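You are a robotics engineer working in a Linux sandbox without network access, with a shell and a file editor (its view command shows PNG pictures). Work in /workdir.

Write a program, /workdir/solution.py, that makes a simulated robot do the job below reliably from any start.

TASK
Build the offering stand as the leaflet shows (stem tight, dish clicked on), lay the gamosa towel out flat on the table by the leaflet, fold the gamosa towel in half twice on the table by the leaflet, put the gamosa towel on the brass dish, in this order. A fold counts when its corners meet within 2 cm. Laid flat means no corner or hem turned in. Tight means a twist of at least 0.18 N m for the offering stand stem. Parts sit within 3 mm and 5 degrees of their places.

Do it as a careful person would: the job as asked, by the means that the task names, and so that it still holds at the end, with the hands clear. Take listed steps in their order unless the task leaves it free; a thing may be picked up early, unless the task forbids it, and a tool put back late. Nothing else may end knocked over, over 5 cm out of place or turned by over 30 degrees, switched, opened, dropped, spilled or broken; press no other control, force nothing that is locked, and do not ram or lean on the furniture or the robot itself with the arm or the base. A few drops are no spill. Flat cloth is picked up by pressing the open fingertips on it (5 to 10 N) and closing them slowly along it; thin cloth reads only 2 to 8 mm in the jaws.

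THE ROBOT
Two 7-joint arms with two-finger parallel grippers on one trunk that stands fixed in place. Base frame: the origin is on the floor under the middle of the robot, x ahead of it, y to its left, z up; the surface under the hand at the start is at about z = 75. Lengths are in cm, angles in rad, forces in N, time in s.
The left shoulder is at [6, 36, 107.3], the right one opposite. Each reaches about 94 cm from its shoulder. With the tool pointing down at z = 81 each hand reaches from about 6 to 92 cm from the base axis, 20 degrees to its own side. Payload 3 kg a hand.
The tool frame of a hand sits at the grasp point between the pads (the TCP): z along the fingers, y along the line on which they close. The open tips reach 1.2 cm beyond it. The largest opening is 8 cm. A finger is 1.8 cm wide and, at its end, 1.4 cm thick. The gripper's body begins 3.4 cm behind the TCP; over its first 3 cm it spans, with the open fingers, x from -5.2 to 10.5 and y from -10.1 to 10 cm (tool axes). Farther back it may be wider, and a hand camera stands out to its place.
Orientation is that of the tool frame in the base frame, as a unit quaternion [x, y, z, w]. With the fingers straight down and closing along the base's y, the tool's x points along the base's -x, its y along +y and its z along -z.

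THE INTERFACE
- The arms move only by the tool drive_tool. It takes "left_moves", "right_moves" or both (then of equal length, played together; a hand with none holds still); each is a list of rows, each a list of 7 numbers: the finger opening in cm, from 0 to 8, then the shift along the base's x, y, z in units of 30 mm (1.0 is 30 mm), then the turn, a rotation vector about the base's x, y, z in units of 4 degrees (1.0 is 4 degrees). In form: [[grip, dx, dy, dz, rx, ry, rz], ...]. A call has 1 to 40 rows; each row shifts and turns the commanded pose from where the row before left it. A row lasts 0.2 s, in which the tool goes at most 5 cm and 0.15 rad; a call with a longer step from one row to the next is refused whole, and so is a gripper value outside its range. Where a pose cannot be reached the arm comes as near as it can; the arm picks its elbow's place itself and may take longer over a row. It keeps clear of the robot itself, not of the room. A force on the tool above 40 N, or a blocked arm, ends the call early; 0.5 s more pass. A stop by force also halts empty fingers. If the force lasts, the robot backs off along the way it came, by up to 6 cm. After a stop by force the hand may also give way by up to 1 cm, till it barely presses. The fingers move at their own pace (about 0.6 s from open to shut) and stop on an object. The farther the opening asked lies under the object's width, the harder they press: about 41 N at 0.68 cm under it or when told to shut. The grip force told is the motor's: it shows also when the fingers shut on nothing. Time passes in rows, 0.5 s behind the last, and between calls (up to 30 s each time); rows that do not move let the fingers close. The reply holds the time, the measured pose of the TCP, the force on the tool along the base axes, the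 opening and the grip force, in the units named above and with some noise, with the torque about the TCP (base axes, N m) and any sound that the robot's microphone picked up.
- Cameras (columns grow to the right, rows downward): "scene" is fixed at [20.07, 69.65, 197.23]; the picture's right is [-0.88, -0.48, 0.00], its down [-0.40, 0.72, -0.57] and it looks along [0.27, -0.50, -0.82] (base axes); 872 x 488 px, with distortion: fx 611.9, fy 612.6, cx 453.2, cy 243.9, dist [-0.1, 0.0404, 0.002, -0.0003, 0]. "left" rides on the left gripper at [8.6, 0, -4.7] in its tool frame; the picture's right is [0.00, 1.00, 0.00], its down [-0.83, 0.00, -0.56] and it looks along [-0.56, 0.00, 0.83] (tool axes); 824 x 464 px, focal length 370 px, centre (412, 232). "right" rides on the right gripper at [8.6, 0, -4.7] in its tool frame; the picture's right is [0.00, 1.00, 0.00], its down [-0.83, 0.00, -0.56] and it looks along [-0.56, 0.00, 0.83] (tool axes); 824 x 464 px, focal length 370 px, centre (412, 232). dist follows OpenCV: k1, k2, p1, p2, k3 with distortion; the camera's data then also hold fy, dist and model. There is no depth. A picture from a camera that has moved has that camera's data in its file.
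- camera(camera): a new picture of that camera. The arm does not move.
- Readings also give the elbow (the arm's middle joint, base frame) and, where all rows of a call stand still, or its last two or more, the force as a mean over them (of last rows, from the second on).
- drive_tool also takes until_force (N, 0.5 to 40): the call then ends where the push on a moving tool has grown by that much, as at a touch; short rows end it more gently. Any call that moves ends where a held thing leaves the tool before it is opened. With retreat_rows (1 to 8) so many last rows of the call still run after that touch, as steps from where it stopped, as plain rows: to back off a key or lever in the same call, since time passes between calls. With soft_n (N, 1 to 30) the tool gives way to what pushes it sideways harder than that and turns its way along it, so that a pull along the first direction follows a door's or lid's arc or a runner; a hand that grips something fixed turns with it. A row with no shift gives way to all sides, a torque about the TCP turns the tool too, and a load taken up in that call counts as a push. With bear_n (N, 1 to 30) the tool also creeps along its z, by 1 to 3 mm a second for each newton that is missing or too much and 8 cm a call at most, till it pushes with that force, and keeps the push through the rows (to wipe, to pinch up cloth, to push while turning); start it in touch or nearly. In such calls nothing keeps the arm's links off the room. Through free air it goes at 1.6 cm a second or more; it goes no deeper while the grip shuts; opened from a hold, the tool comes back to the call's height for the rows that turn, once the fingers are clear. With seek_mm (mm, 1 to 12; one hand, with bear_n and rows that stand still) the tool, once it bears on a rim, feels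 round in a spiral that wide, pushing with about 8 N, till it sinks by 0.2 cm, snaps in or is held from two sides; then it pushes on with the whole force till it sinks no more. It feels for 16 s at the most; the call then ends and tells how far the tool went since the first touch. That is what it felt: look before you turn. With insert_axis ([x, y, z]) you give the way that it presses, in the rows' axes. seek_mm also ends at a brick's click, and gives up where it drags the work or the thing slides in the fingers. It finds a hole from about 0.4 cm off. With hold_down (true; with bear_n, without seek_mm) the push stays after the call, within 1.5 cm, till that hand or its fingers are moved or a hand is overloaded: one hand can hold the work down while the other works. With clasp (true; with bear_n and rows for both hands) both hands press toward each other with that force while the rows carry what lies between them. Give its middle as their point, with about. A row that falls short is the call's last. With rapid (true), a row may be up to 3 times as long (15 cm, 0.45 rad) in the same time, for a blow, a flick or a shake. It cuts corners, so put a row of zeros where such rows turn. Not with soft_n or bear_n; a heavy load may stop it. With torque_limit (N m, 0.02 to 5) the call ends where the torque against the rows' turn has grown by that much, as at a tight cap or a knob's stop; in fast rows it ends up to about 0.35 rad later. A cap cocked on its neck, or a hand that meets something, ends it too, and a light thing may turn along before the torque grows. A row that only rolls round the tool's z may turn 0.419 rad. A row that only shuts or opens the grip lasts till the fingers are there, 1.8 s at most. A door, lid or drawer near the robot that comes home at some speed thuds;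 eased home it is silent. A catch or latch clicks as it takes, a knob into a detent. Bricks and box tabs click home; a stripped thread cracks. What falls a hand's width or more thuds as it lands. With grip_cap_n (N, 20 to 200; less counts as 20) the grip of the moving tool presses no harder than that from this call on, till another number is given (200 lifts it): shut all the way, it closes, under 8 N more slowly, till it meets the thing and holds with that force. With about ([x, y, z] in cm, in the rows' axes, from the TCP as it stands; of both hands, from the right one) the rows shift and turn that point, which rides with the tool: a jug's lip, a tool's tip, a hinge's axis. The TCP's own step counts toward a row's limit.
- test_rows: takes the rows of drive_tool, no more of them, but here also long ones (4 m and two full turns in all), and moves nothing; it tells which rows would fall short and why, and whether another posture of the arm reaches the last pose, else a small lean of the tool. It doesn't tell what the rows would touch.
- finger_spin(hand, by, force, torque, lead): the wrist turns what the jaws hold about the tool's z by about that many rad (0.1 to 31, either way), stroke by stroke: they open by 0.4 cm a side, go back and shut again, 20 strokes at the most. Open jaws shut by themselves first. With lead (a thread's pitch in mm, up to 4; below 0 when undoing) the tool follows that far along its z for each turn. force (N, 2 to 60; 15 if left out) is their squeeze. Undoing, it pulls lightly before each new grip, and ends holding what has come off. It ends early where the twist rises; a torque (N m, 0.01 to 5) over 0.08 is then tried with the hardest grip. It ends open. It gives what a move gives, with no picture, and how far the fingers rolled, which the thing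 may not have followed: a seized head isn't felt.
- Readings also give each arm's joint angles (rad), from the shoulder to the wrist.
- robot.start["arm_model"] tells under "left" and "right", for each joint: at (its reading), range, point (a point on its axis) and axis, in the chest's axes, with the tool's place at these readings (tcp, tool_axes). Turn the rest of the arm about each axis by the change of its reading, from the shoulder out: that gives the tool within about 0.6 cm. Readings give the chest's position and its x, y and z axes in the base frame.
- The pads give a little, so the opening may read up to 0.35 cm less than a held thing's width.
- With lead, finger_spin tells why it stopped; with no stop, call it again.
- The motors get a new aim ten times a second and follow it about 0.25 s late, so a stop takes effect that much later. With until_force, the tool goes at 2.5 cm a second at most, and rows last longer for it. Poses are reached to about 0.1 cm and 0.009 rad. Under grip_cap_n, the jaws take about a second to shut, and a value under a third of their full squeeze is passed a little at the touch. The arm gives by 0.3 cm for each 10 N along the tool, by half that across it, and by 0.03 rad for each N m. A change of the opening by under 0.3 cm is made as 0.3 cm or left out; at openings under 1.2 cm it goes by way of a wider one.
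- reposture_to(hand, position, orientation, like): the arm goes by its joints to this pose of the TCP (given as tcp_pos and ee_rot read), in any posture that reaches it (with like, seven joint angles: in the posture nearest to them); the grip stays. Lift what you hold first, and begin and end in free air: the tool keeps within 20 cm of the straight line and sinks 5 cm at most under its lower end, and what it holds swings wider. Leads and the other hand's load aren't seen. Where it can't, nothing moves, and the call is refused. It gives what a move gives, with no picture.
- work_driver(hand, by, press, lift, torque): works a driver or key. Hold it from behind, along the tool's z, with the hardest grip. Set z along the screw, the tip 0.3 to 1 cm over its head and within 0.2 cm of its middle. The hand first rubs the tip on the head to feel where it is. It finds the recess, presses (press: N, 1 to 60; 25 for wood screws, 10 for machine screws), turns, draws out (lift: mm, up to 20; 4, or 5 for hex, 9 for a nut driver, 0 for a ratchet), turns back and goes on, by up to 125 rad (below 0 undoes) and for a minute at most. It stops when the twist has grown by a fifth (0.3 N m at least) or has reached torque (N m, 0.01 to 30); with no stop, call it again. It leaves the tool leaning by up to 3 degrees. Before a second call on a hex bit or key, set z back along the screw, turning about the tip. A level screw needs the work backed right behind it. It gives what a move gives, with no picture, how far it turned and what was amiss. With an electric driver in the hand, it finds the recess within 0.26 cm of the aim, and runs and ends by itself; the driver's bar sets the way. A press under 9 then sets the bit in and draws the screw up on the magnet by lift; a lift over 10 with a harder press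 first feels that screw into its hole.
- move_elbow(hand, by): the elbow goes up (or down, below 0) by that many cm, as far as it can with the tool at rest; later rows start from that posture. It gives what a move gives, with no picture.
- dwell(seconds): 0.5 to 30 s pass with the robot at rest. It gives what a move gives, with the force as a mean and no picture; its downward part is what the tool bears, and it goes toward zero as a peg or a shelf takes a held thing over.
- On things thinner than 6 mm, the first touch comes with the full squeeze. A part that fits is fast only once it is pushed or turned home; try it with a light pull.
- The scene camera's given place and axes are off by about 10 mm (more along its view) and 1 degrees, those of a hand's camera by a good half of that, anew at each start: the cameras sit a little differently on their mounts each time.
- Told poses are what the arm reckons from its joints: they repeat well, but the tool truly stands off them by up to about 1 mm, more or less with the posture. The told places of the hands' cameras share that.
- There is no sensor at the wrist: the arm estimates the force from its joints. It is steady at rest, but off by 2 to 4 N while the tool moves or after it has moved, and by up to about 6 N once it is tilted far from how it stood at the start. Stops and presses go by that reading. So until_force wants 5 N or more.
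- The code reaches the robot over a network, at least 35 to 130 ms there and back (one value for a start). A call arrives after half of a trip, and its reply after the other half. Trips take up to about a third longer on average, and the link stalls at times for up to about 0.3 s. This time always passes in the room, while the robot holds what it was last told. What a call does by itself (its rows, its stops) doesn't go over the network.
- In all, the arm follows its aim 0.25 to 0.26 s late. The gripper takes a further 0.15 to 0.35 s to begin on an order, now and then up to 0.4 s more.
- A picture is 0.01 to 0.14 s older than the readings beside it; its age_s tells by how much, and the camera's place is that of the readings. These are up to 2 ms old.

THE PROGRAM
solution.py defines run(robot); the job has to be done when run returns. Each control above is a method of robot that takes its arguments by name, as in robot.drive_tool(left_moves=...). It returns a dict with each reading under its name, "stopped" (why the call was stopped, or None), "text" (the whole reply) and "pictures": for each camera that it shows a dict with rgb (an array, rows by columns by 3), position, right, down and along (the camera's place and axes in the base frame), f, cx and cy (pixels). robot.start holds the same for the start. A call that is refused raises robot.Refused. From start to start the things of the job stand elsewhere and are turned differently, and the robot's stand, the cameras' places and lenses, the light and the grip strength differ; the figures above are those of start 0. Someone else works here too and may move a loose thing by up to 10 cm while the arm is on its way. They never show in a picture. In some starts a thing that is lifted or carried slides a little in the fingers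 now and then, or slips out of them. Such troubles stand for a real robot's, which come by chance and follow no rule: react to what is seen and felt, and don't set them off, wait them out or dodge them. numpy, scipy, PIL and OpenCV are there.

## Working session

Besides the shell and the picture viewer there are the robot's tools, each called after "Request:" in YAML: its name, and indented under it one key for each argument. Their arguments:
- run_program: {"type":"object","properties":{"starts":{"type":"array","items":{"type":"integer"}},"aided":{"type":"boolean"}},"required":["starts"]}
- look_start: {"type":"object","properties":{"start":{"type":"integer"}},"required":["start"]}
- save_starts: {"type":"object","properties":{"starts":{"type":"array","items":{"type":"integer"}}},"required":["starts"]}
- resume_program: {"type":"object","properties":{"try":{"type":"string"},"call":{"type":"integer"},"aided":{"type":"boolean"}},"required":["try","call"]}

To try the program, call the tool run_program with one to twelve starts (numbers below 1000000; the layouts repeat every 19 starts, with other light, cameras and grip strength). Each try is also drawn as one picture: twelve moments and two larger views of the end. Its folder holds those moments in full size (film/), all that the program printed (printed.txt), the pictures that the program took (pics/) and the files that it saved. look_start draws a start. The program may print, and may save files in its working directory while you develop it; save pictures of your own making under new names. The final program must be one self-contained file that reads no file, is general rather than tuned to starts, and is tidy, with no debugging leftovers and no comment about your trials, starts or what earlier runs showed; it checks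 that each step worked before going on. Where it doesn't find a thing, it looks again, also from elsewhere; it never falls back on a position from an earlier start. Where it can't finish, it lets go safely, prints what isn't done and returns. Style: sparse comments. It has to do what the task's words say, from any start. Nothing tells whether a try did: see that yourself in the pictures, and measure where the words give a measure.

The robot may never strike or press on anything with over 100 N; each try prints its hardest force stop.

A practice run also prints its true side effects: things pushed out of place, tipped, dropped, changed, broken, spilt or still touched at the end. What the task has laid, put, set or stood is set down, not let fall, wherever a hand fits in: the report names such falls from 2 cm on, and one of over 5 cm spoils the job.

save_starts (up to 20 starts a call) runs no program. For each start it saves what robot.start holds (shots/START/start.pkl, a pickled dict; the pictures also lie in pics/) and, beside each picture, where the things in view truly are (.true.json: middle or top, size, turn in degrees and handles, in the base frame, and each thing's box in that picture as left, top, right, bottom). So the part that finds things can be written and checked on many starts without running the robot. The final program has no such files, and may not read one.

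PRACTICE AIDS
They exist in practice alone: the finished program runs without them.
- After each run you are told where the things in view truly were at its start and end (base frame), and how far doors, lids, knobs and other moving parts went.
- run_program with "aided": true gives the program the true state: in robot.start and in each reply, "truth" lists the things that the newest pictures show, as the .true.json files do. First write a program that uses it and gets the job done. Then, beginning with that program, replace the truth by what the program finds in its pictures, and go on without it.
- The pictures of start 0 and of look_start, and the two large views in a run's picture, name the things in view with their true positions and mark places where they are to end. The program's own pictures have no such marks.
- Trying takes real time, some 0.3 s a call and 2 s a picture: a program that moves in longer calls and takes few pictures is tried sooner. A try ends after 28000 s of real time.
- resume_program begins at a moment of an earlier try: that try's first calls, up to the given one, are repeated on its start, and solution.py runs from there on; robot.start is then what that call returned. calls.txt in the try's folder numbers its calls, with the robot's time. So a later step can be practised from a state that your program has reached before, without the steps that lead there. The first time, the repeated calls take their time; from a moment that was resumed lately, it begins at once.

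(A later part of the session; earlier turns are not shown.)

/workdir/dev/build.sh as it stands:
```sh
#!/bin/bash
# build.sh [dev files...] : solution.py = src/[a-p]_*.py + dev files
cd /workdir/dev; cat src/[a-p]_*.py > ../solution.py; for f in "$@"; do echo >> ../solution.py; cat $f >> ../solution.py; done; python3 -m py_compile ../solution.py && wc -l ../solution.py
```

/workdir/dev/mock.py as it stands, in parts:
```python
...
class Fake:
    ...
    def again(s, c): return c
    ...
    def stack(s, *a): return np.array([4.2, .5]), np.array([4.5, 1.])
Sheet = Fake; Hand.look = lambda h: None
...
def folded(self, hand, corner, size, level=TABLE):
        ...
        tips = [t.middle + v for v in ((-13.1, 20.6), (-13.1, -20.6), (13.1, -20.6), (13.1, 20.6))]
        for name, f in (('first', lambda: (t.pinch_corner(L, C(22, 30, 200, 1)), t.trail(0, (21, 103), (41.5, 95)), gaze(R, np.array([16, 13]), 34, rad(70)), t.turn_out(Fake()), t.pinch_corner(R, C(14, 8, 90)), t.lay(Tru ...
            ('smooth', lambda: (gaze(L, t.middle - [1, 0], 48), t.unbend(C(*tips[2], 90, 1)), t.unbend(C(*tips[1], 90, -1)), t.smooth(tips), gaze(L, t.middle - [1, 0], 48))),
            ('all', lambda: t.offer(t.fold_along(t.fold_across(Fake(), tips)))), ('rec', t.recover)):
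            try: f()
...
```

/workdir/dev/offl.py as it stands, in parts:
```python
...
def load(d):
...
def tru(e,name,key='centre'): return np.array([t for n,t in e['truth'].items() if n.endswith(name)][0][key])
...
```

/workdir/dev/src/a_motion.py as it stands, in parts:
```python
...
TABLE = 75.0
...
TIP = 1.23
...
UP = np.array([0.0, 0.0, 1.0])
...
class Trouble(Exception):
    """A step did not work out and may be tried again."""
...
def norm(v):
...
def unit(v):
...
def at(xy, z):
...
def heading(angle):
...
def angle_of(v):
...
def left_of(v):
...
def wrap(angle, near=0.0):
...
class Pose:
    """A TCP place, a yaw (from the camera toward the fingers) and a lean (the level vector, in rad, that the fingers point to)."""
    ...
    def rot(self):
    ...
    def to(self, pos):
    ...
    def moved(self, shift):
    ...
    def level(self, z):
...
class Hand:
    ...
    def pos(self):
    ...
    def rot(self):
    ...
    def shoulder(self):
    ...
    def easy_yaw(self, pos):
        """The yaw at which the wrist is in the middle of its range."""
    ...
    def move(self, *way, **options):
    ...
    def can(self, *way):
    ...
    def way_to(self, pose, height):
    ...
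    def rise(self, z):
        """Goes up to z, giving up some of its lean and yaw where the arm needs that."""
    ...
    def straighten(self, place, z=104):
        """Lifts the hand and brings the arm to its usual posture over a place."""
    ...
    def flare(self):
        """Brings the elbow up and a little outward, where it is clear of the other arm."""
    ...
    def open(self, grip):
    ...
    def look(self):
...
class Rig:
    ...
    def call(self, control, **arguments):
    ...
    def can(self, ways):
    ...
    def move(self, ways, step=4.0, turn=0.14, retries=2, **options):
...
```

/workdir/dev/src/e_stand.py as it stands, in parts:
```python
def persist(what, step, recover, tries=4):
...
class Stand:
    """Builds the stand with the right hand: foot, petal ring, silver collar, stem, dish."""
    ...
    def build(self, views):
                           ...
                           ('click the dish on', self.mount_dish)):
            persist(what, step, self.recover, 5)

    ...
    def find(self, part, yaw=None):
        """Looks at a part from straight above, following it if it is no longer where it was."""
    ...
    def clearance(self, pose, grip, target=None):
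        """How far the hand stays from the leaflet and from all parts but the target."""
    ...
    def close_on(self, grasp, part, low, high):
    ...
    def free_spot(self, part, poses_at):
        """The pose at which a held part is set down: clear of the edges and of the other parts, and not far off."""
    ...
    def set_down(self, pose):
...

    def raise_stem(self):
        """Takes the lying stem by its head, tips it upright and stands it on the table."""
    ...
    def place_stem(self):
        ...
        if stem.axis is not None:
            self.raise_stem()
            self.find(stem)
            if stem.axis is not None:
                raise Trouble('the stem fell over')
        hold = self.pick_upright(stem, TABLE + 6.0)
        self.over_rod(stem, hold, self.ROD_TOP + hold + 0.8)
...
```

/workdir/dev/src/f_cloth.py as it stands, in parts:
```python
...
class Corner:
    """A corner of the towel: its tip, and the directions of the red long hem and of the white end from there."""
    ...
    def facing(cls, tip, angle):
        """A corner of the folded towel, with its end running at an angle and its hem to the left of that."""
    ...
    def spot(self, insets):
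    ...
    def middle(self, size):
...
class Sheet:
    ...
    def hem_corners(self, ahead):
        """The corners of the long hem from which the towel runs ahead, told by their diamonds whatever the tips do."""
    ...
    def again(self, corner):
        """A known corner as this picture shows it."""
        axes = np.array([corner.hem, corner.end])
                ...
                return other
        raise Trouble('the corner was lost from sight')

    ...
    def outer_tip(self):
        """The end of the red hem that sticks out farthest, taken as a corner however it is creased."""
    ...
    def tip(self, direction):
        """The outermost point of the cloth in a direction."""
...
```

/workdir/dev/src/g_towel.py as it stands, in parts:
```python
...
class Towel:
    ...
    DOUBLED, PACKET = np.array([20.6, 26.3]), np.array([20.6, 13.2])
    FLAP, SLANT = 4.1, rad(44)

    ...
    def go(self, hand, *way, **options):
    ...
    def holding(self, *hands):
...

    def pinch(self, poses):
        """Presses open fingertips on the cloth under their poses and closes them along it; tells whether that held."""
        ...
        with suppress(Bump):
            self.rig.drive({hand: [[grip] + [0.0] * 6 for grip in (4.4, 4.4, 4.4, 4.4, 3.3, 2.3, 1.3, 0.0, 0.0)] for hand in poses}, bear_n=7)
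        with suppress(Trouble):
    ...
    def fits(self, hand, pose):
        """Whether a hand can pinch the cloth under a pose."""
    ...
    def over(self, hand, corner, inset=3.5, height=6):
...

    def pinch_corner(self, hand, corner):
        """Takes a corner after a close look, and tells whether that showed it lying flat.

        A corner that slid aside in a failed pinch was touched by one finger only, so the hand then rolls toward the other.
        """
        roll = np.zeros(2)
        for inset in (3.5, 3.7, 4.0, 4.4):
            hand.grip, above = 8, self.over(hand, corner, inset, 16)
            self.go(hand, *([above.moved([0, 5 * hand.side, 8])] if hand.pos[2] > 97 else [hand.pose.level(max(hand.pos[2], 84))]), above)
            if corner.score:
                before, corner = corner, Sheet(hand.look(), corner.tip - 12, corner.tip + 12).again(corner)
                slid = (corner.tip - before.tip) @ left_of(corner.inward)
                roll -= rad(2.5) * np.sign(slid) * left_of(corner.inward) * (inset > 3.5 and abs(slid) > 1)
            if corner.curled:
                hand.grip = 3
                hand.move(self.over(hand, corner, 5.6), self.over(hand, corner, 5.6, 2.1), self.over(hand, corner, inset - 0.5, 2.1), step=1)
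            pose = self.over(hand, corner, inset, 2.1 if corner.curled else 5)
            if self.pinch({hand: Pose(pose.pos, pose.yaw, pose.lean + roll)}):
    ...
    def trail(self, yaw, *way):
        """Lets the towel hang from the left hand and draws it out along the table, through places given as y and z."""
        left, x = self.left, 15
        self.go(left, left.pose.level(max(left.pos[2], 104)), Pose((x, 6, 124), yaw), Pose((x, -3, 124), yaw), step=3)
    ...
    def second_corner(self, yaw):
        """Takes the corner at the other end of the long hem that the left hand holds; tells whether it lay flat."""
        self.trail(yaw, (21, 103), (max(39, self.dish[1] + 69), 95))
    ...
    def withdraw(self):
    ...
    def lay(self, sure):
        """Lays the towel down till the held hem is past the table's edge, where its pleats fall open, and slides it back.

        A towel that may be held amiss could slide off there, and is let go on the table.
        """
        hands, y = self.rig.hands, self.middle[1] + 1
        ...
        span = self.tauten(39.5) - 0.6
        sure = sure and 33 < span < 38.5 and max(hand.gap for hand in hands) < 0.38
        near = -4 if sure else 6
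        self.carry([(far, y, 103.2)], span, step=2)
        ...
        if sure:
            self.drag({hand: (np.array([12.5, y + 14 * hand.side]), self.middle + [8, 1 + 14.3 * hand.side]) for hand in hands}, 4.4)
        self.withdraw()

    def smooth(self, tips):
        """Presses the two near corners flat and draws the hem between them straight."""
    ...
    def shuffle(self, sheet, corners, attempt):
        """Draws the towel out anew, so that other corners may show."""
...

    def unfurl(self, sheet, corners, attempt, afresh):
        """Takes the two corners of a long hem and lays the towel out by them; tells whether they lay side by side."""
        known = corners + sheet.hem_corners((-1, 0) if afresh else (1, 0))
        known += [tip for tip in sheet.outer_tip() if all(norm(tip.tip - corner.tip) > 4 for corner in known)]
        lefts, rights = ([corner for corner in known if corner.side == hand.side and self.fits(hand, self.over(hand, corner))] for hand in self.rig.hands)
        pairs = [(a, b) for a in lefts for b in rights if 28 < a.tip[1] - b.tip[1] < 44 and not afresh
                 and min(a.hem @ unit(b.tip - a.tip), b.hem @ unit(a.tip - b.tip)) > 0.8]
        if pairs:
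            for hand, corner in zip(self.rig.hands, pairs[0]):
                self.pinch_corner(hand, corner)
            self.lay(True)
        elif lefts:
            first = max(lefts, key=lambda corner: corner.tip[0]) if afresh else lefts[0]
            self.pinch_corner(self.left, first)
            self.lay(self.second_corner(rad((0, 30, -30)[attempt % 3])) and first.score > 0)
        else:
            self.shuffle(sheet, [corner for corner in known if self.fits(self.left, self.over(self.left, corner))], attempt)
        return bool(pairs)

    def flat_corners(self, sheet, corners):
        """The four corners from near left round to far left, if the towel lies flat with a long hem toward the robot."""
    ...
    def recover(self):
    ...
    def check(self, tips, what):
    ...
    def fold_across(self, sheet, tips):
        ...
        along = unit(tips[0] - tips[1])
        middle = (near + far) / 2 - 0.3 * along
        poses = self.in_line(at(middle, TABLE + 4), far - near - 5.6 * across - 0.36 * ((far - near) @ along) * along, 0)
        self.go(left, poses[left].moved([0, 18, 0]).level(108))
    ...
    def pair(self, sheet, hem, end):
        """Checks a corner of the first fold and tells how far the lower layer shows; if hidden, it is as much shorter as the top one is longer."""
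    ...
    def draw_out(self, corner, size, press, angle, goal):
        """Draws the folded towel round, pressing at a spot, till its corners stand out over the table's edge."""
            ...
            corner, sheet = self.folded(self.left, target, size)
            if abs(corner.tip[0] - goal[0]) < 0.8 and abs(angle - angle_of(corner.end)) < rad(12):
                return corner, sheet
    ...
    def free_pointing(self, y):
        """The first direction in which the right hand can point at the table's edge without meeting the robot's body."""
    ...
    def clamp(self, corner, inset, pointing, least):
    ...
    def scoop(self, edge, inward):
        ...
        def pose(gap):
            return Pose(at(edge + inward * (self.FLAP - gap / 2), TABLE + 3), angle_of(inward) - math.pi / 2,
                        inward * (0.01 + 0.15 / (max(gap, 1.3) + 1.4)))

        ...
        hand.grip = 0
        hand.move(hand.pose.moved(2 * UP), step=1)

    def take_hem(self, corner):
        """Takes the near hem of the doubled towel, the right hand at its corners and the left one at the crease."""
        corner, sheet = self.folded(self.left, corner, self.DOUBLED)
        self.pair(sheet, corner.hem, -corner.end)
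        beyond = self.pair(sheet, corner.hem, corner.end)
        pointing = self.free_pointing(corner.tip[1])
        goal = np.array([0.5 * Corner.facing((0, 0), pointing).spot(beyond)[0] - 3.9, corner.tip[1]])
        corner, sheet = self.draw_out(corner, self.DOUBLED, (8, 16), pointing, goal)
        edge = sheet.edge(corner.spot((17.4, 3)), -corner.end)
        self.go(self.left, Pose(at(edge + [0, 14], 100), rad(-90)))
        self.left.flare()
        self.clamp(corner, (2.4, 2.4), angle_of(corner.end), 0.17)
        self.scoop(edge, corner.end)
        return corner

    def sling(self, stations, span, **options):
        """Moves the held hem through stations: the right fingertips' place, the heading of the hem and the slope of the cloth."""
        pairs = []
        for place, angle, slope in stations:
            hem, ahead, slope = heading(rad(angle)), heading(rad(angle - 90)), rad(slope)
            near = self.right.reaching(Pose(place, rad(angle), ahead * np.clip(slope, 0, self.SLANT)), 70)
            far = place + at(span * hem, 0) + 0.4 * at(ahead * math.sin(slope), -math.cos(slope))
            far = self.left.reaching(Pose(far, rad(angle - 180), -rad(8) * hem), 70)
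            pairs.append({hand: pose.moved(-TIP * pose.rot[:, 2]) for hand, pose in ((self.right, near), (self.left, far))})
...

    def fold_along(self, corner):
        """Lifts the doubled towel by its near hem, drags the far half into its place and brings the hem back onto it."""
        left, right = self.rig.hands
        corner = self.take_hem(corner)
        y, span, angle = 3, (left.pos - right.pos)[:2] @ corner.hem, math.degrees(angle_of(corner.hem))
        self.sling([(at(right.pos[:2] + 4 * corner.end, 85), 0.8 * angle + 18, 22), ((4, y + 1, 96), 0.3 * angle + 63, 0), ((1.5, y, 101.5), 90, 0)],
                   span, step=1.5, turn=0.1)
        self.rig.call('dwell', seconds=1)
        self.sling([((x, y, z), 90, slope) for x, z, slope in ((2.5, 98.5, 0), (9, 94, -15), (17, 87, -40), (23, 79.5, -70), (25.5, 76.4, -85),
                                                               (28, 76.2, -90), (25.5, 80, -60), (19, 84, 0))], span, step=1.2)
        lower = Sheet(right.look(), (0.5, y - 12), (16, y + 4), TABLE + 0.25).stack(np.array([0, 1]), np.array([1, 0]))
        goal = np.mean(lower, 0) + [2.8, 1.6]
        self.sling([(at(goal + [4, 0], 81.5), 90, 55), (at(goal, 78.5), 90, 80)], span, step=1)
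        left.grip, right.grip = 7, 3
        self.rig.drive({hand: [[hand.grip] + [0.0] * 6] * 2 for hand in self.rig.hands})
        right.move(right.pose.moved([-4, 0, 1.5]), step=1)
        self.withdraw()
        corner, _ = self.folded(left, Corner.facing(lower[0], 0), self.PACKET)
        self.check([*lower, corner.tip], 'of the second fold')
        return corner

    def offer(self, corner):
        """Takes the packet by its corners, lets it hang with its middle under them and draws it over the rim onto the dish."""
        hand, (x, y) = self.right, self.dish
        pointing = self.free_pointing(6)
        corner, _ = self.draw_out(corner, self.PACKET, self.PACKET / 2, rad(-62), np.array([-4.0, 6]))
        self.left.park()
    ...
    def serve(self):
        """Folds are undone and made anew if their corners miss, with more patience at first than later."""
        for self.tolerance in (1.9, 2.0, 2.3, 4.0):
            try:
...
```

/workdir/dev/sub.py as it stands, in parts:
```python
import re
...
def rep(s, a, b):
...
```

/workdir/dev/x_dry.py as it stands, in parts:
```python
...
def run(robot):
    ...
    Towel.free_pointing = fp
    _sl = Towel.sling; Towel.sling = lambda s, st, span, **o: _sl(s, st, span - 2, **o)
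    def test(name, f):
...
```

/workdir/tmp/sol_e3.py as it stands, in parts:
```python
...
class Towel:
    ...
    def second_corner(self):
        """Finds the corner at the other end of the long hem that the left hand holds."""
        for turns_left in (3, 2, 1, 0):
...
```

```bash
cd /workdir/dev; cp -r src src_129; cat > e1.py <<'EOF'
from sub import *
p='src/g_towel.py'; s=open(p).read()
s=rep(s,"FLAP, SLANT = 4.1, rad(44)","FLAP, SLANT, SHY = 4.1, rad(44), rad(14)")
s=rep(s,"def pinch(self, poses):","def pinch(self, poses, force=7):")
s=rep(s,"for hand in poses}, bear_n=7)","for hand in poses}, bear_n=force)")
s=sub('pinch_corner','''
    def pinch_corner(self, hand, corner):
        """Takes a corner after a close look, and returns it as that showed it."""
        for inset, force in ((3.5, 8), (3.7, 9), (4.0, 7), (4.4, 10)):
            hand.grip, above = 8, self.over(hand, corner, inset, 16)
            self.go(hand, *([above.moved([0, 5 * hand.side, 8])] if hand.pos[2] > 97 else [hand.pose.level(max(hand.pos[2], 84))]), above)
            if corner.score:
                corner = Sheet(hand.look(), corner.tip - 12, corner.tip + 12).again(corner)
            if corner.curled:
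                hand.grip = 3
                hand.move(self.over(hand, corner, 5.6), self.over(hand, corner, 5.6, 2.1), self.over(hand, corner, inset - 0.5, 2.1), step=1)
            if self.pinch({hand: self.over(hand, corner, inset, 2.1 if corner.curled else 5)}, force):
                return corner
            if not corner.score and inset > 3.5:
                break
        raise Trouble('the corner was not caught')
''',s)
s=rep(s,"left, x = self.left, 15","left, x = self.left, min(15, self.left.shoulder[0] + 59)")
s=rep(s,'''holds; tells whether it lay flat."""''','''holds."""''')
s=rep(s,'''        A towel that may be held amiss could slide off there, and is let go on the table.
''','''        A towel that may be held amiss could slide off there, and is let go on the table. Tells whether the hem's length was right.
''')
s=rep(s,"        sure = sure and 33 < span < 38.5 and max(hand.gap for hand in hands) < 0.38\n",
"        fitting = 33 < span < 38.5\n        sure = sure and fitting and max(hand.gap for hand in hands) < 0.38\n")
s=rep(s,"for hand in hands}, 4.4)\n        self.withdraw()\n","for hand in hands}, 4.4)\n        self.withdraw()\n        return fitting\n")
s=sub('unfurl','''
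    def unfurl(self, sheet, corners, attempt, afresh):
        """Takes the two corners of a long hem and lays the towel out by them; tells whether other corners should be next."""
        known = corners + sheet.hem_corners((-1, 0) if afresh else (1, 0))
        known += [tip for tip in sheet.outer_tip() if all(norm(tip.tip - corner.tip) > 4 for corner in known)]
        lefts, rights = ([corner for corner in known if corner.side == hand.side and self.fits(hand, self.over(hand, corner))] for hand in self.rig.hands)
        pairs = [(a, b) for a in lefts for b in rights if 28 < a.tip[1] - b.tip[1] < 44 and not afresh
                 and min(a.hem @ unit(b.tip - a.tip), b.hem @ unit(a.tip - b.tip)) > 0.8]
        if pairs:
            for hand, corner in zip(self.rig.hands, pairs[0]):
                self.pinch_corner(hand, corner)
            self.lay(True)
            return True
        if lefts:
            first = self.pinch_corner(self.left, max(lefts, key=lambda corner: corner.tip[0]) if afresh else lefts[0])
            second = self.second_corner(rad((0, 30, -30)[attempt % 3]))
            return not self.lay(min(first.score, second.score) > 0 and not second.curled)
        self.shuffle(sheet, [corner for corner in known if self.fits(self.left, self.over(self.left, corner))], attempt)
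        return False
''',s)
s=rep(s,"middle = (near + far) / 2 - 0.3 * along","middle = (near + far) / 2 - 0.45 * along")
s=rep(s,"- 0.36 * ((far - near) @ along) * along, 0)","+ (0.3 - 0.36 * (far - near) @ along) * along, 0)")
s=rep(s,"abs(corner.tip[0] - goal[0]) < 0.8","abs(corner.tip[0] - goal[0]) < 0.6")
s=rep(s,"inward * (0.01 + 0.15 / (max(gap, 1.3) + 1.4)))","inward * (0.01 + 0.15 / (max(gap, 1.3) + 1.4)) - self.SHY * left_of(inward))")
s=rep(s,"        hand.move(hand.pose.moved(2 * UP), step=1)\n","        hand.move(hand.pose.moved(2 * UP), step=1)\n        self.holding(hand)\n")
s=sub('take_hem','''
    def take_hem(self, corner):
        """Takes the near hem of the doubled towel, the right hand at its corners and the left one at the crease."""
        corner, sheet = self.folded(self.left, corner, self.DOUBLED)
        self.pair(sheet, corner.hem, -corner.end)
        beyond = self.pair(sheet, corner.hem, corner.end)
        pointing = self.free_pointing(corner.tip[1])
        goal = np.array([0.5 * Corner.facing((0, 0), pointing).spot(beyond)[0] - 3.35, corner.tip[1]])
        for tries_left in (2, 1, 0):
            try:
                corner, sheet = self.draw_out(corner, self.DOUBLED, (8, 16), pointing, goal)
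                edge = sheet.edge(corner.spot((17.9, 3)), -corner.end)
                self.go(self.left, Pose(at(edge + [0, 14], 100), rad(-90)))
                self.left.flare()
                self.clamp(corner, (2.4, 2.4), angle_of(corner.end), 0.17)
                self.scoop(edge, corner.end)
                return corner
            except Trouble:
                if not tries_left:
                    raise
                self.recover()
                corner, _ = self.folded(self.left, corner, self.DOUBLED)
''',s)
s=rep(s,"-rad(8) * hem), 70)","-self.SHY * hem), 70)")
s=sub('fold_along','''
    def fold_along(self, corner):
        """Lifts the doubled towel by its near hem, drags the far half into its place and brings the hem back onto it.

        The far hem is drawn in over the table's edge, so that it cannot turn under.
        """
        left, right = self.rig.hands
        corner = self.take_hem(corner)
        y, angle = 3, math.degrees(angle_of(corner.hem))
        span = (left.pos + TIP * left.rot[:, 2] - right.pos)[:2] @ corner.hem
        self.sling([(at(right.pos[:2] + 4 * corner.end, 85), 0.8 * angle + 18, 22), ((4, y + 1, 96), 0.3 * angle + 63, 0), ((-1.5, y, 101), 90, 0)],
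                   span, step=1.5, turn=0.1)
        self.sling([((x, y, z), 90, slope) for x, z, slope in ((-1.5, 97.8, 0), (3, 97.2, 0), (9, 94, -15), (17, 87, -40), (23, 79.5, -70),
                                                               (25.5, 76.4, -85), (28, 76.2, -90), (25.5, 80, -60), (19, 84, 0))], span, step=1.2)
        lower = Sheet(right.look(), (0.5, y - 12), (16, y + 4), TABLE + 0.25).stack(np.array([0, 1]), np.array([1, 0]))
        goal = np.mean(lower, 0) + [3.3, 1.8]
        self.sling([(at(goal + [4, 0], 81), 90, 55), (at(goal, 77.6), 90, 80)], span, step=1)
        left.open(7)
        self.go(left, left.pose.moved([0, 2, 8]))
        right.open(2)
        right.move(right.pose.moved([-4, 0, 1]), step=1)
        self.withdraw()
        corner, _ = self.folded(left, Corner.facing(lower[0], 0), self.PACKET)
        self.check([*lower, corner.tip], 'of the second fold')
        return corner
''',s)
s=rep(s,"np.array([-4.0, 6])","np.array([-3.6, 6])")
s=rep(s,"for self.tolerance in (1.9, 2.0, 2.3, 4.0):","for self.tolerance in (1.9, 1.9, 2.1, 2.4, 4.0):")
open(p,'w').write(s)
p='src/f_cloth.py'; s=open(p).read()
s=rep(s,'''"""A known corner as this picture shows it."""''','''"""A known corner as this picture shows it; it has no score if it does not show."""''')
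s=rep(s,"        raise Trouble('the corner was lost from sight')","        return Corner(corner.tip, *axes, score=0.0)")
open(p,'w').write(s)
EOF
python3 e1.py; cat mock.py | head -60; grep -a "cloth\|towel" ../runs/129_start179/printed.txt | head -3; cat ../runs/129_start179/printed.txt | cut -c1-200 | head -30
```

```text
# smoke test: perfect kinematics, pictures replayed from a logged try
import sys, glob, pickle, numpy as np
src = ''.join(open(f).read() for f in sorted(glob.glob('/workdir/dev/src/[a-p]_*.py')))
exec(compile(src, 'sol', 'exec'))
np.set_printoptions(precision=1, suppress=True)
class Robot:
    class Refused(Exception): pass
    def __init__(s):
        s.p = {h: np.array([47., y, 109]) for h, y in (('left', 22), ('right', -30))}
        s.r = {h: Rotation.from_quat([0, 1, 0, 0]) for h in s.p}; s.g = {h: 8. for h in s.p}; s.n = 0; s.start = s.reply()
    def reply(s):
        d = dict(stopped=None, text=''); s.n += 1
        for h in s.p: d.update({h + '_tcp_pos': s.p[h].tolist(), h + '_ee_rot': s.r[h].as_quat().tolist(), h + '_finger_gap': max(s.g[h], .37), h + '_force': [0, 0, 0]})
        return d
    def drive_tool(s, **k):
        for h in s.p:
            rows = k.get(h + '_moves', []); assert len(rows) <= 40
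            for row in rows:
                assert np.linalg.norm(row[1:4]) * 3 <= 5.001 and np.linalg.norm(row[4:]) * rad(4) < .42, row
                s.g[h] = row[0]; s.p[h] = s.p[h] + np.array(row[1:4]) * 3; s.r[h] = Rotation.from_rotvec(np.array(row[4:]) * 4, degrees=True) * s.r[h]
                s.p[h][2] = max(s.p[h][2], 75.0 if s.p[h][0] < X0 else 76.2)
        return s.reply()
    def reposture_to(s, hand, position, orientation, like): s.p[hand] = np.array(position); s.r[hand] = Rotation.from_quat(orientation); return s.reply()
    def __getattr__(s, n): return lambda **k: s.reply()
class Fake:
    cloth = grid((13, 3), (19, 35), .25).reshape(-1, 2); mask = None
    def __init__(s, *a): pass
    def again(s, c): return c
    def amount(s, *a): return np.ones(1)
    def hem_middle(s, tips, inward): return np.mean(tips, 0)
    def edge(s, p, d): return p + 3 * d
    def stack(s, *a): return np.array([4.2, .5]), np.array([4.5, 1.])
Sheet = Fake; Hand.look = lambda h: None
Towel.check = lambda *a: None; Towel.pair = lambda *a: np.zeros(2)
def folded(self, hand, corner, size, level=TABLE):
    gaze(hand, corner.middle(size) - [2, 3], level - TABLE + 17 + 0.7 * size[1]); return corner, Fake()
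Towel.folded = folded
C = lambda x, y, a, s=-1: Corner(np.array([x, y]), heading(rad(a)), heading(rad(a + 90 * s)))
import traceback
for X0, y0, yaw in ((52.5, 0, 0), (47.5, -5, 0), (37.5, -10, 0), (37.5, 10, 0), (32.5, 0, 0), (27.5, -5, 0), (50.9, 5.9, -45)):
    for dish in ((21.5, -27), (27, -31)):
        rig = Rig(Robot()); rig.adopt_frame(np.array([X0, y0]), rad(yaw)); L, R = rig.hands; L.park(); R.park(); t = Towel(rig, np.array(dish, float))
        tips = [t.middle + v for v in ((-13.1, 20.6), (-13.1, -20.6), (13.1, -20.6), (13.1, 20.6))]
        for name, f in (('first', lambda: (t.pinch_corner(L, C(22, 30, 200, 1)), t.trail(0, (21, 103), (41.5, 95)), gaze(R, np.array([16, 13]), 34, rad(70)), t.turn_out(Fake()), t.pinch_corner(R, C(14, 8, 90)), t.lay(True))),
            ('smooth', lambda: (gaze(L, t.middle - [1, 0], 48), t.unbend(C(*tips[2], 90, 1)), t.unbend(C(*tips[1], 90, -1)), t.smooth(tips), gaze(L, t.middle - [1, 0], 48))),
            ('all', lambda: t.offer(t.fold_along(t.fold_across(Fake(), tips)))), ('rec', t.recover)):
            try: f()
            except Trouble as e:
                print(X0, y0, dish, name, e, [x.name for x in traceback.extract_tb(e.__traceback__)[2:]]); t.recover()
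print('ok')

  !call 32 it slipped out of the fingers [('r', [6.9, -19.8, 84.5], 3.37)] []
Could not put the petal ring on the rod: it slipped out of the fingers.

  !call 87 it slipped out of the fingers [('r', [7.7, -27.2, 85.6], 0.0)] []
Could not put the silver collar on the rod: it slipped out of the fingers.

  !call 150 it slipped out of the fingers [('r', [6.0, -36.0, 91.0], 0.03)] []
Could not put the stem on the rod: it slipped out of the fingers.

  !call 172 the arm met something [('r', [14.4, -38.8, 81.8], 7.56)] []
Could not put the stem on the rod: the arm met something.

  !call 194 the arm met something [('r', [14.3, -38.9, 81.8], 7.56)] []
Could not put the stem on the rod: the arm met something.

  !call 216 the arm met something [('r', [14.4, -38.9, 81.8], 7.56)] []
Could not put the stem on the rod: the arm met something.

  !call 238 the arm met something [('r', [14.4, -38.8, 81.8], 7.56)] []
Could not put the stem on the rod: the arm met something.
Not done: put the stem on the rod, and what follows it.

END real 389 cpu 35 drive_ 134/241s camera 59/54s repost 11/23s test_r 56/24s robot 316
```

```bash
cd /workdir/runs/129_start179; ls pics | tail -24 | tr '\n' ' '; sed -n 166,174p calls.txt; python3 - <<'EOF'
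import pickle, numpy as np
np.set_printoptions(precision=1,suppress=True)
L=pickle.load(open('log.pkl','rb'))
for e in L[-12:]:
    print(e['call'], e['by'], e['pos'], {n.split()[-1]: t['centre'] for n,t in e['truth'].items() if 'centre' in t and 'stand' in n})
EOF
```

```text
240_right.json 240_right.png 243_right.json 243_right.png 246_right.json 246_right.png 257_right.json 257_right.png 260_right.json 260_right.png 264_right.json 264_right.png 267_right.json 267_right.png 270_right.json 270_right.png 281_right.json 281_right.png 284_right.json 284_right.png 287_right.json 287_right.png 291_right.json 291_right.png 166 192.5 s camera
167 195.5 s test_rows
168 199.3 s drive_tool
169 199.3 s camera
170 200.3 s test_rows
171 204.7 s drive_tool
172 205.8 s drive_tool
173 206.8 s drive_tool
174 206.8 s test_rows
207 ['overhead', 'sweep', 'recover'] [ 14.6  -4.6 105.2] {'foot': array([ 21.4, -30. ,  80.3]), 'stem': array([ 10.6, -37.4,  77.4]), 'leaflet': array([47.5,  0. , 88.3])}
210 ['overhead', 'sweep', 'recover'] [ 21.    9.8 105.2] {'foot': array([ 21.4, -30. ,  80.3]), 'stem': array([ 10.6, -37.4,  77.4]), 'leaflet': array([47.5,  0. , 88.3])}
213 ['overhead', 'find', 'place_stem'] [ 12.3 -31.6  93.2] {'foot': array([ 21.4, -30. ,  80.3]), 'stem': array([ 10.6, -37.4,  77.4]), 'leaflet': array([47.5,  0. , 88.3])}
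223 ['overhead', 'sweep', 'recover'] [ 28.4 -24.6 105.1] {'foot': array([ 21.4, -30. ,  80.3]), 'stem': array([ 10.6, -37.4,  77.4]), 'leaflet': array([47.5,  0. , 88.3])}
226 ['overhead', 'sweep', 'recover'] [ 10.1 -24.4 105.2] {'foot': array([ 21.4, -30. ,  80.3]), 'stem': array([ 10.6, -37.4,  77.4]), 'leaflet': array([47.5,  0. , 88.3])}
229 ['overhead', 'sweep', 'recover'] [ 14.5  -4.6 105.2] {'foot': array([ 21.4, -30. ,  80.3]), 'stem': array([ 10.6, -37.4,  77.4]), 'leaflet': array([47.5,  0. , 88.3])}
232 ['overhead', 'sweep', 'recover'] [ 21.2   9.8 105.2] {'foot': array([ 21.4, -30. ,  80.3]), 'stem': array([ 10.6, -37.4,  77.4]), 'leaflet': array([47.5,  0. , 88.3])}
235 ['overhead', 'find', 'place_stem'] [ 12.  -31.8  93.2] {'foot': array([ 21.4, -30. ,  80.3]), 'stem': array([ 10.6, -37.4,  77.4]), 'leaflet': array([47.5,  0. , 88.3])}
245 ['overhead', 'sweep', 'recover'] [ 28.3 -24.5 105.3] {'foot': array([ 21.4, -29.9,  80.3]), 'stem': array([ 10.6, -37.4,  77.4]), 'leaflet': array([47.5,  0. , 88.3])}
248 ['overhead', 'sweep', 'recover'] [ 10.1 -24.5 105. ] {'foot': array([ 21.4, -29.9,  80.3]), 'stem': array([ 10.6, -37.4,  77.4]), 'leaflet': array([47.5,  0. , 88.3])}
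251 ['overhead', 'sweep', 'recover'] [ 14.5  -4.7 105.2] {'foot': array([ 21.4, -29.9,  80.3]), 'stem': array([ 10.6, -37.4,  77.4]), 'leaflet': array([47.5,  0. , 88.3])}
254 ['overhead', 'sweep', 'recover'] [ 21.    9.8 105.3] {'foot': array([ 21.4, -29.9,  80.3]), 'stem': array([ 10.6, -37.4,  77.4]), 'leaflet': array([47.5,  0. , 88.3])}
```

```bash
cd /workdir/dev; cat > e2.py <<'EOF'
from sub import *
p='src/e_stand.py'; s=open(p).read()
s=sub('raise_stem','''
    def head_grasps(self, axis):
        head = at(self.stem.place + 2.65 * axis, TABLE + 2.7)
        return [Pose(head, wrap(angle_of(side * axis), self.hand.easy_yaw(head)), -axis * rad(lean)) for side, lean in ((-1, 22), (1, 43))]

    def room_for(self, grasp):
        return min(self.clearance(grasp.moved(-back * grasp.rot[:, 2]), 7.6, self.stem) for back in (0, 3, 6))

    def turn_stem(self):
        """Takes the lying stem by its ends and turns it so that the hand has room at its head."""
        hand, stem = self.hand, self.stem
        easy = hand.easy_yaw(stem.place)
        grasp = max((Pose(at(stem.place, TABLE + 2.9), wrap(angle_of(side * left_of(stem.axis)), easy)) for side in (1, -1)),
                    key=lambda pose: min(self.room_for(pose), 2) - abs(pose.yaw - easy))
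        turn = max(np.radians([-60, -45, -30, 30, 45, 60]), key=lambda turn: min(
            self.room_for(Pose(grasp.pos, grasp.yaw + turn)), self.room_for(self.head_grasps(heading(angle_of(stem.axis) + turn))[0])))
        hand.grip = 8
        hand.move(*hand.way_to(grasp.moved(8 * UP), 95))
        self.close_on(grasp, stem, 5.8, 7.3)
        self.set_down(Pose(grasp.pos, grasp.yaw + turn))
        hand.rise(95)

    def raise_stem(self):
        """Takes the lying stem by its head, tips it upright and stands it on the table; tells whether the hand had a way to."""
        hand, stem = self.hand, self.stem
        hand.grip, swings = 7.6, next(self.swings)
        for grasp in filter(lambda grasp: self.room_for(grasp) > -0.5, self.head_grasps(stem.axis)):
            way = hand.way_to(grasp.moved(-8 * grasp.rot[:, 2]), 95)
            for _, spot, upright in self.free_spot(stem, lambda spot: [
                    Pose(at(spot, TABLE + 5.85), grasp.yaw + turn, heading(angle_of(stem.axis) + turn) * (rad(83.5) - norm(grasp.lean)))
                    for turn in swings])[:48:4]:
                carry = grasp.moved(3 * UP), grasp.to(upright.pos + 2.5 * UP), upright.moved(2.5 * UP)
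                if hand.can(*way, grasp, *carry, upright, upright.moved(-6 * upright.rot[:, 2])):
                    hand.move(*way)
                    self.close_on(grasp, stem, 5.0, 5.7)
                    try:
                        hand.move(*carry, step=2, turn=0.1)
                    except Bump:
                        hand.move(hand.pose.moved(3 * UP), grasp.to(hand.pos + 3 * UP), step=2, turn=0.1)
                        self.set_down(grasp)
                        raise
                    self.holding(stem)
                    self.set_down(upright)
                    stem.place, stem.axis = spot, None
                    hand.straighten(spot)
                    return True
        return False
''',s)
s=rep(s,'''            self.raise_stem()
            self.find(stem)
            if stem.axis is not None:
                raise Trouble('the stem fell over')
''','''            if not self.raise_stem():
                self.turn_stem()
            self.find(stem)
            if stem.axis is not None:
                raise Trouble('the stem does not stand yet')
''')
s=rep(s,"persist(what, step, self.recover, 5)","persist(what, step, self.recover, 6)")
open(p,'w').write(s)
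p='src/g_towel.py'; s=open(p).read()
s=rep(s,'''((-1.5, y, 101), 90, 0)],
                   span, step=1.5, turn=0.1)
''','''((-2.2, y, 101), 90, 0)],
                   span, step=1.5, turn=0.1)
        self.rig.call('dwell', seconds=0.5)
''')
s=rep(s,"((-1.5, 97.8, 0), (3, 97.2, 0)","((-2.2, 97.8, 0), (3, 97.2, 0)")
open(p,'w').write(s)
EOF
python3 e2.py; python3 mock.py
cat > t_room.py <<'EOF'
# room_for of the stem's grasps at the logged true starts
import glob, pickle, numpy as np, sys
src = ''.join(open(f).read() for f in sorted(glob.glob('/workdir/dev/src/[a-p]_*.py')))
exec(compile(src, 'sol', 'exec'))
np.set_printoptions(precision=1, suppress=True)
L=pickle.load(open(glob.glob('/workdir/runs/129_start171/log.pkl')[0],'rb'))
print([ (n,t) for n,t in L[5]['truth'].items() if 'stem' in n])
EOF
python3 t_room.py; grep -n "class Stem" -A32 src/d_parts.py
```

```text
52.5 0 (21.5, -27) first the way would graze the dish ['turn_out', 'go', 'move', 'move']
47.5 -5 (21.5, -27) first the way would graze the dish ['turn_out', 'go', 'move', 'move']
37.5 -10 (21.5, -27) first the way would graze the dish ['turn_out', 'go', 'move', 'move']
37.5 -10 (21.5, -27) smooth the way would graze the dish ['unbend', 'go', 'move', 'move']
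37.5 10 (21.5, -27) first the way would graze the dish ['turn_out', 'go', 'move', 'move']
32.5 0 (21.5, -27) first the way would graze the dish ['turn_out', 'go', 'move', 'move']
27.5 -5 (21.5, -27) first the way would graze the dish ['turn_out', 'go', 'move', 'move']
50.9 5.9 (21.5, -27) first the way would graze the dish ['lay', 'carry', 'together', 'move']
50.9 5.9 (21.5, -27) smooth the way would graze the dish ['unbend', 'go', 'move', 'move']
50.9 5.9 (27, -31) smooth the way would graze the dish ['unbend', 'go', 'move', 'move']
ok
[('offering stand stem', {'name': 'offering stand stem', 'centre': array([ 60.2, -37.5,  77.4]), 'size': [5.4, 5.4, 6.6], 'yaw': -160.0, 'tilt': 82, 'foot_top_z': [73.5, 81.4]})]
25:class Stem(Part):
26-    PROFILE = np.array([(-3.7, 0), (-3.55, 1.3), (-3.2, 2.15), (-2.7, 2.15), (-1.8, 1.15), (-0.6, 1.15), (0.2, 1.5),
27-                        (0.9, 1.2), (1.3, 1.4), (1.95, 2.7), (3.4, 2.7), (3.55, 0)])
28-
29-    def outlines(self):
30-        """Standing, or lying with its head toward some side."""
31-        yield from super().outlines()
32-        outline = np.vstack([self.PROFILE, self.PROFILE[::-1] * [1, -1]])
33-        for axis in around(120):
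34-            yield axis, outline @ [axis, left_of(axis)], 2.4
35-
36-
37-def mosaic(views, stuff, points, z):
38-    """How much of a stuff the views show at the points, steep sight lines counting most, and where any of them sees."""
39-    total, weights = 0.0, 1e-9
40-    for view in views:
41-        colours, clear = view.sample(at(points, z))
42-        weight = clear * (1 + ((points - view.eye[:2]) ** 2).sum(-1) / (view.eye[2] - z) ** 2) ** -6.0
43-        total, weights = total + weight * stuff(colours), weights + weight
44-    return (total / weights).astype(np.float32), (weights > 1e-5).astype(np.float32)
45-
46-
47-def spot_part(views, part, others, low, high, step):
48-    """The best match of the part's outline in a box of the table: score, place and, if it lies, the way to its head."""
49-    margin = part.radius + 2.5
50-    points = grid(np.subtract(low, margin), np.add(high, margin), step)
51-    allowed = np.all((points >= low) & (points <= high), -1)
52-    for other in others:
53-        allowed &= np.linalg.norm(points - other.place, axis=-1) > other.bulk + part.bulk - 0.8
54-    maps, best, half = {}, (-1.0, None, None), round(margin / step)
55-    for axis, outline, level in part.outlines():
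56-        if level not in maps:
57-            maps[level] = mosaic(views, part.stuff, points, TABLE + level)
```

```bash
cd /workdir/dev; sed -i 's/self.close_on(grasp, stem, 5.8, 7.3)/self.close_on(grasp, stem, 5.8, 7.0)/' src/e_stand.py; cat t_z.py; cat t_s.py; ls t_*.py | tr '\n' ' '
```

```text
exec(open('offl.py').read())
# t_z.py cols box RUN:idx,idx ...   (box = x0,y0,x1,y1,z)
ims=[]; st=float(os.environ.get('ST',.08)); x0,y0,x1,y1,z=map(float,sys.argv[2].split(','))
for a in sys.argv[3:]:
    r,ii=a.split(':'); L=load(glob.glob('../runs/%s*'%r.replace('/','_start'))[0])
    for i in ii.split(','):
        e=L[int(i)]
        P=grid((x0,y0),(x1,y1),st); c,ok=e['view'].sample(at(P,z),464); im=u8(255*(c/255)**1.5).copy()
        if 'gamosa towel' in e['truth'] and 'own_corners' in e['truth']['gamosa towel']:
          for n,p in zip('CBAD',tru(e,'towel','own_corners')):
            q=tuple(int(v) for v in ((p[:2]-(x0,y0))/st)[::-1]); cv2.circle(im,q,2,(0,0,255),-1); cv2.putText(im,n,q,0,.5,(0,200,255),1)
        cv2.putText(im,'%s:%s'%(r,i),(3,14),0,.5,(255,255,0),1); ims.append(im)
mont(ims,int(sys.argv[1]))
exec(open('offl.py').read())
for d in sys.argv[1:]:
    L=pickle.load(open(glob.glob('../runs/%s*'%d)[0]+'/log.pkl','rb'))
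    nm=lambda e:(e['by'][1] if e['by'][0] in('gaze','overhead') else e['by'][0])
    i0=[i for i,e in enumerate(L) if nm(e)=='spread'][0]
    print(d,' '.join('%d:%s'%(i,{'spread':'S','pinch_corner':'p'+e['hand'][0],'second_corner':'2'}.get(nm(e),nm(e)[:6])) for i,e in enumerate(L) if i>=i0))
t_b.py t_ba.py t_cal.py t_cl2.py t_cls.py t_col.py t_cu.py t_d157.py t_d3.py t_d4.py t_d5.py t_dia.py t_dish.py t_dish2.py t_fing.py t_h.py t_ik.py t_j.py t_l.py t_m.py t_o.py t_parts.py t_pat.py t_pat2.py t_q.py t_r.py t_room.py t_rz.py t_s.py t_sh.py t_st.py t_tab.py t_v.py t_w.py t_x.py t_z.py 
```

```bash
cd /workdir/dev; cat offl.py; cat > t_room.py <<'EOF'
exec(open('offl.py').read())
import types
for d in sorted(glob.glob('../runs/124*')+glob.glob('../runs/129*')):
    L=load(d)
    es=[e for e in L if e['by'][:3]==['overhead','find','place_stem']]
    if not es: continue
    e=es[-1] if '179' in d else es[0]
    hand=types.SimpleNamespace(easy_yaw=lambda p:0.0)
    S=Stand(types.SimpleNamespace(right=hand)); S.loose=[S.dish,S.foot,S.stem]
    for part,n in ((S.dish,'dish'),(S.foot,'foot'),(S.stem,'stem')): part.place=tru(e,n)[:2]
    sc,pl,ax=spot_part([e['view']],S.stem,[],S.stem.place-2,S.stem.place+2,.12)
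    if ax is None: print(d[-12:],'standing'); continue
    S.stem.place=pl
    print(d[-12:],pl.round(1),'%.0f'%math.degrees(angle_of(ax)),[round(S.room_for(g),1) for g in S.head_grasps(ax)], 'ends', [round(S.room_for(Pose(at(pl,77.9),angle_of(s*left_of(ax)))),1) for s in (1,-1)])
EOF
python3 t_room.py
```

```text
import pickle,sys,time,glob,json,os
SRC='/workdir/dev/src/'
exec(''.join(open(f).read() for f in sorted(glob.glob(SRC+'[a-p]_*.py'))))
np.set_printoptions(precision=2,suppress=True,linewidth=200)
class Fake:
    start={}
def fake_rig(): return Rig(Fake())
def put(rig,h,pos,rot): rig.state={**rig.state,h+'_tcp_pos':pos,h+'_ee_rot':Rotation.from_matrix(rot).as_quat()}
def mont(ims,cols,out='/workdir/tmp/a.png'):
    H=max(i.shape[0] for i in ims); W=max(i.shape[1] for i in ims); L=[]
    for i in ims:
        b=np.zeros((H+2,W+2,3),np.uint8); b[:i.shape[0],:i.shape[1]]=i if i.ndim==3 else i[...,None]; L.append(b)
    while len(L)%cols: L.append(L[0]*0)
    cv2.imwrite(out,np.vstack([np.hstack(L[i:i+cols]) for i in range(0,len(L),cols)])[...,::-1])
def load(d):
    L=pickle.load(open(d+'/log.pkl','rb'))
    for e in L:
        v=View.__new__(View); v.__dict__.update(e['view']); v.raw=cv2.imdecode(e['png'],1); v.rebalance(e['balance']); e['view']=v
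    return L
def tru(e,name,key='centre'): return np.array([t for n,t in e['truth'].items() if n.endswith(name)][0][key])
def u8(a): return np.clip(a,0,255).astype(np.uint8)
def draw(s,views,z=75.1,corners=None,extra=()):
    c,ok=views[0].sample(at(s.points,z)); a=u8(c*(.5+.5*ok[...,None])).copy()
    cs,_=cv2.findContours(s.mask.astype(np.uint8),cv2.RETR_LIST,cv2.CHAIN_APPROX_NONE); cv2.drawContours(a,cs,-1,(0,200,0),1)
    P=lambda p: tuple(int(round(x)) for x in ((p[:2]-s.points[0,0])/s.STEP)[::-1])
    for k in (s.corners(.2) if corners is None else corners):
        cv2.line(a,P(k.tip),P(k.tip+4*k.hem),(0,0,255),1); cv2.line(a,P(k.tip),P(k.tip+3*k.end),(0,255,255),1)
        cv2.putText(a,'%.2f%s'%(k.score,'?RL'[k.side]),P(k.tip-2*k.inward),0,.45,(255,255,0),1)
    for p in extra: cv2.circle(a,P(p),2,(255,0,255),-1)
    return a
def oldview(f):
    j=json.load(open(f.replace('.png','.json'))); j['rgb']=cv2.imread(f)[...,::-1]; rig=fake_rig(); rig.adopt_frame(np.array([42.5,0]),0)
    rig.left.balance=np.array([1,1,1.06]); return View(j,rig.left)
124_start152 [  7.7 -37.6] 93 [np.float64(1.7), np.float64(1.7)] ends [np.float64(3.1), np.float64(6.6)]
124_start153 [  7.3 -37.5] 84 [np.float64(1.5), np.float64(0.1)] ends [np.float64(3.1), np.float64(5.0)]
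124_start154 [  6.5 -37.7] 93 [np.float64(1.5), np.float64(0.9)] ends [np.float64(2.7), np.float64(5.7)]
124_start155 [  4.8 -37.3] 90 [np.float64(1.5), np.float64(0.9)] ends [np.float64(3.1), np.float64(5.9)]
124_start156 [  4.6 -37.9] 99 [np.float64(3.1), np.float64(1.7)] ends [np.float64(3.1), np.float64(6.6)]
124_start157 [  8.1 -37.6] 75 [np.float64(0.3), np.float64(-0.2)] ends [np.float64(3.1), np.float64(4.4)]
124_start159 [  4.  -37.3] 102 [np.float64(3.3), np.float64(1.7)] ends [np.float64(3.1), np.float64(6.6)]
124_start160 [  6.5 -37.3] 93 [np.float64(1.3), np.float64(-0.2)] ends [np.float64(2.1), np.float64(5.0)]
124_start161 [  3.7 -38. ] 90 [np.float64(3.3), np.float64(1.7)] ends [np.float64(4.0), np.float64(8.0)]
124_start163 [  6.5 -37.7] 99 [np.float64(3.4), np.float64(3.4)] ends [np.float64(4.5), np.float64(8.4)]
124_start165 [  6.4 -37.8] 87 [np.float64(1.9), np.float64(1.7)] ends [np.float64(3.6), np.float64(6.3)]
124_start167 [  7.3 -37.4] 93 [np.float64(1.3), np.float64(-0.1)] ends [np.float64(1.5), np.float64(5.0)]
129_start171 [  8.2 -37.9] 93 [np.float64(1.9), np.float64(1.7)] ends [np.float64(3.1), np.float64(6.8)]
129_start172 [  7.3 -37.8] 84 [np.float64(1.2), np.float64(-0.2)] ends [np.float64(3.1), np.float64(5.0)]
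129_start173 [  6.4 -37.5] 90 [np.float64(1.5), np.float64(0.6)] ends [np.float64(2.9), np.float64(5.6)]
129_start174 [  4.9 -36.8] 93 [np.float64(1.5), np.float64(1.2)] ends [np.float64(2.9), np.float64(6.0)]
129_start175 [  4.5 -38.2] 99 [np.float64(3.2), np.float64(1.7)] ends [np.float64(3.1), np.float64(6.8)]
129_start176 [  8.1 -37.7] 75 [np.float64(0.2), np.float64(-0.2)] ends [np.float64(3.1), np.float64(4.2)]
129_start177 [  8.5 -37.5] 93 [np.float64(1.8), np.float64(1.7)] ends [np.float64(3.1), np.float64(6.6)]
129_start178 [  4.  -37.4] 102 [np.float64(3.4), np.float64(2.1)] ends [np.float64(3.1), np.float64(6.6)]
129_start179 [ 10.4 -37.3] -21 [np.float64(-1.9), np.float64(-1.9)] ends [np.float64(2.6), np.float64(1.5)]
129_start180 [  3.7 -38.2] 90 [np.float64(3.4), np.float64(1.7)] ends [np.float64(4.1), np.float64(8.2)]
129_start184 [  6.4 -37.7] 84 [np.float64(1.7), np.float64(1.5)] ends [np.float64(3.8), np.float64(5.7)]
129_start187 [  8.  -37.3] 93 [np.float64(1.3), np.float64(-0.2)] ends [np.float64(2.4), np.float64(5.0)]
```

```bash
cd /workdir/dev; sed -i 's/self.room_for(grasp) > -0.5/self.room_for(grasp) > -0.9/' src/e_stand.py
sed -i 's/def edge(s, p, d): return p + 3 \* d/def edge(s, p, d): return p + 3 * d + 1.2 * left_of(d)/; s/_sl(s, st, span - 2, \*\*o)/_sl(s, st, span - .8, **o)/' x_dry.py
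cat > x_dry2.py <<'EOF'
def DRY(v):
    globals().update({k: x for k, x in v.items() if k not in ('P',)})
    test('all', lambda: t.offer(t.fold_along(Corner.facing((t.middle[0] - 13.2, 5), 0))))
EOF
./build.sh x_dry.py x_dry2.py
```

```text
1883 ../solution.py
```

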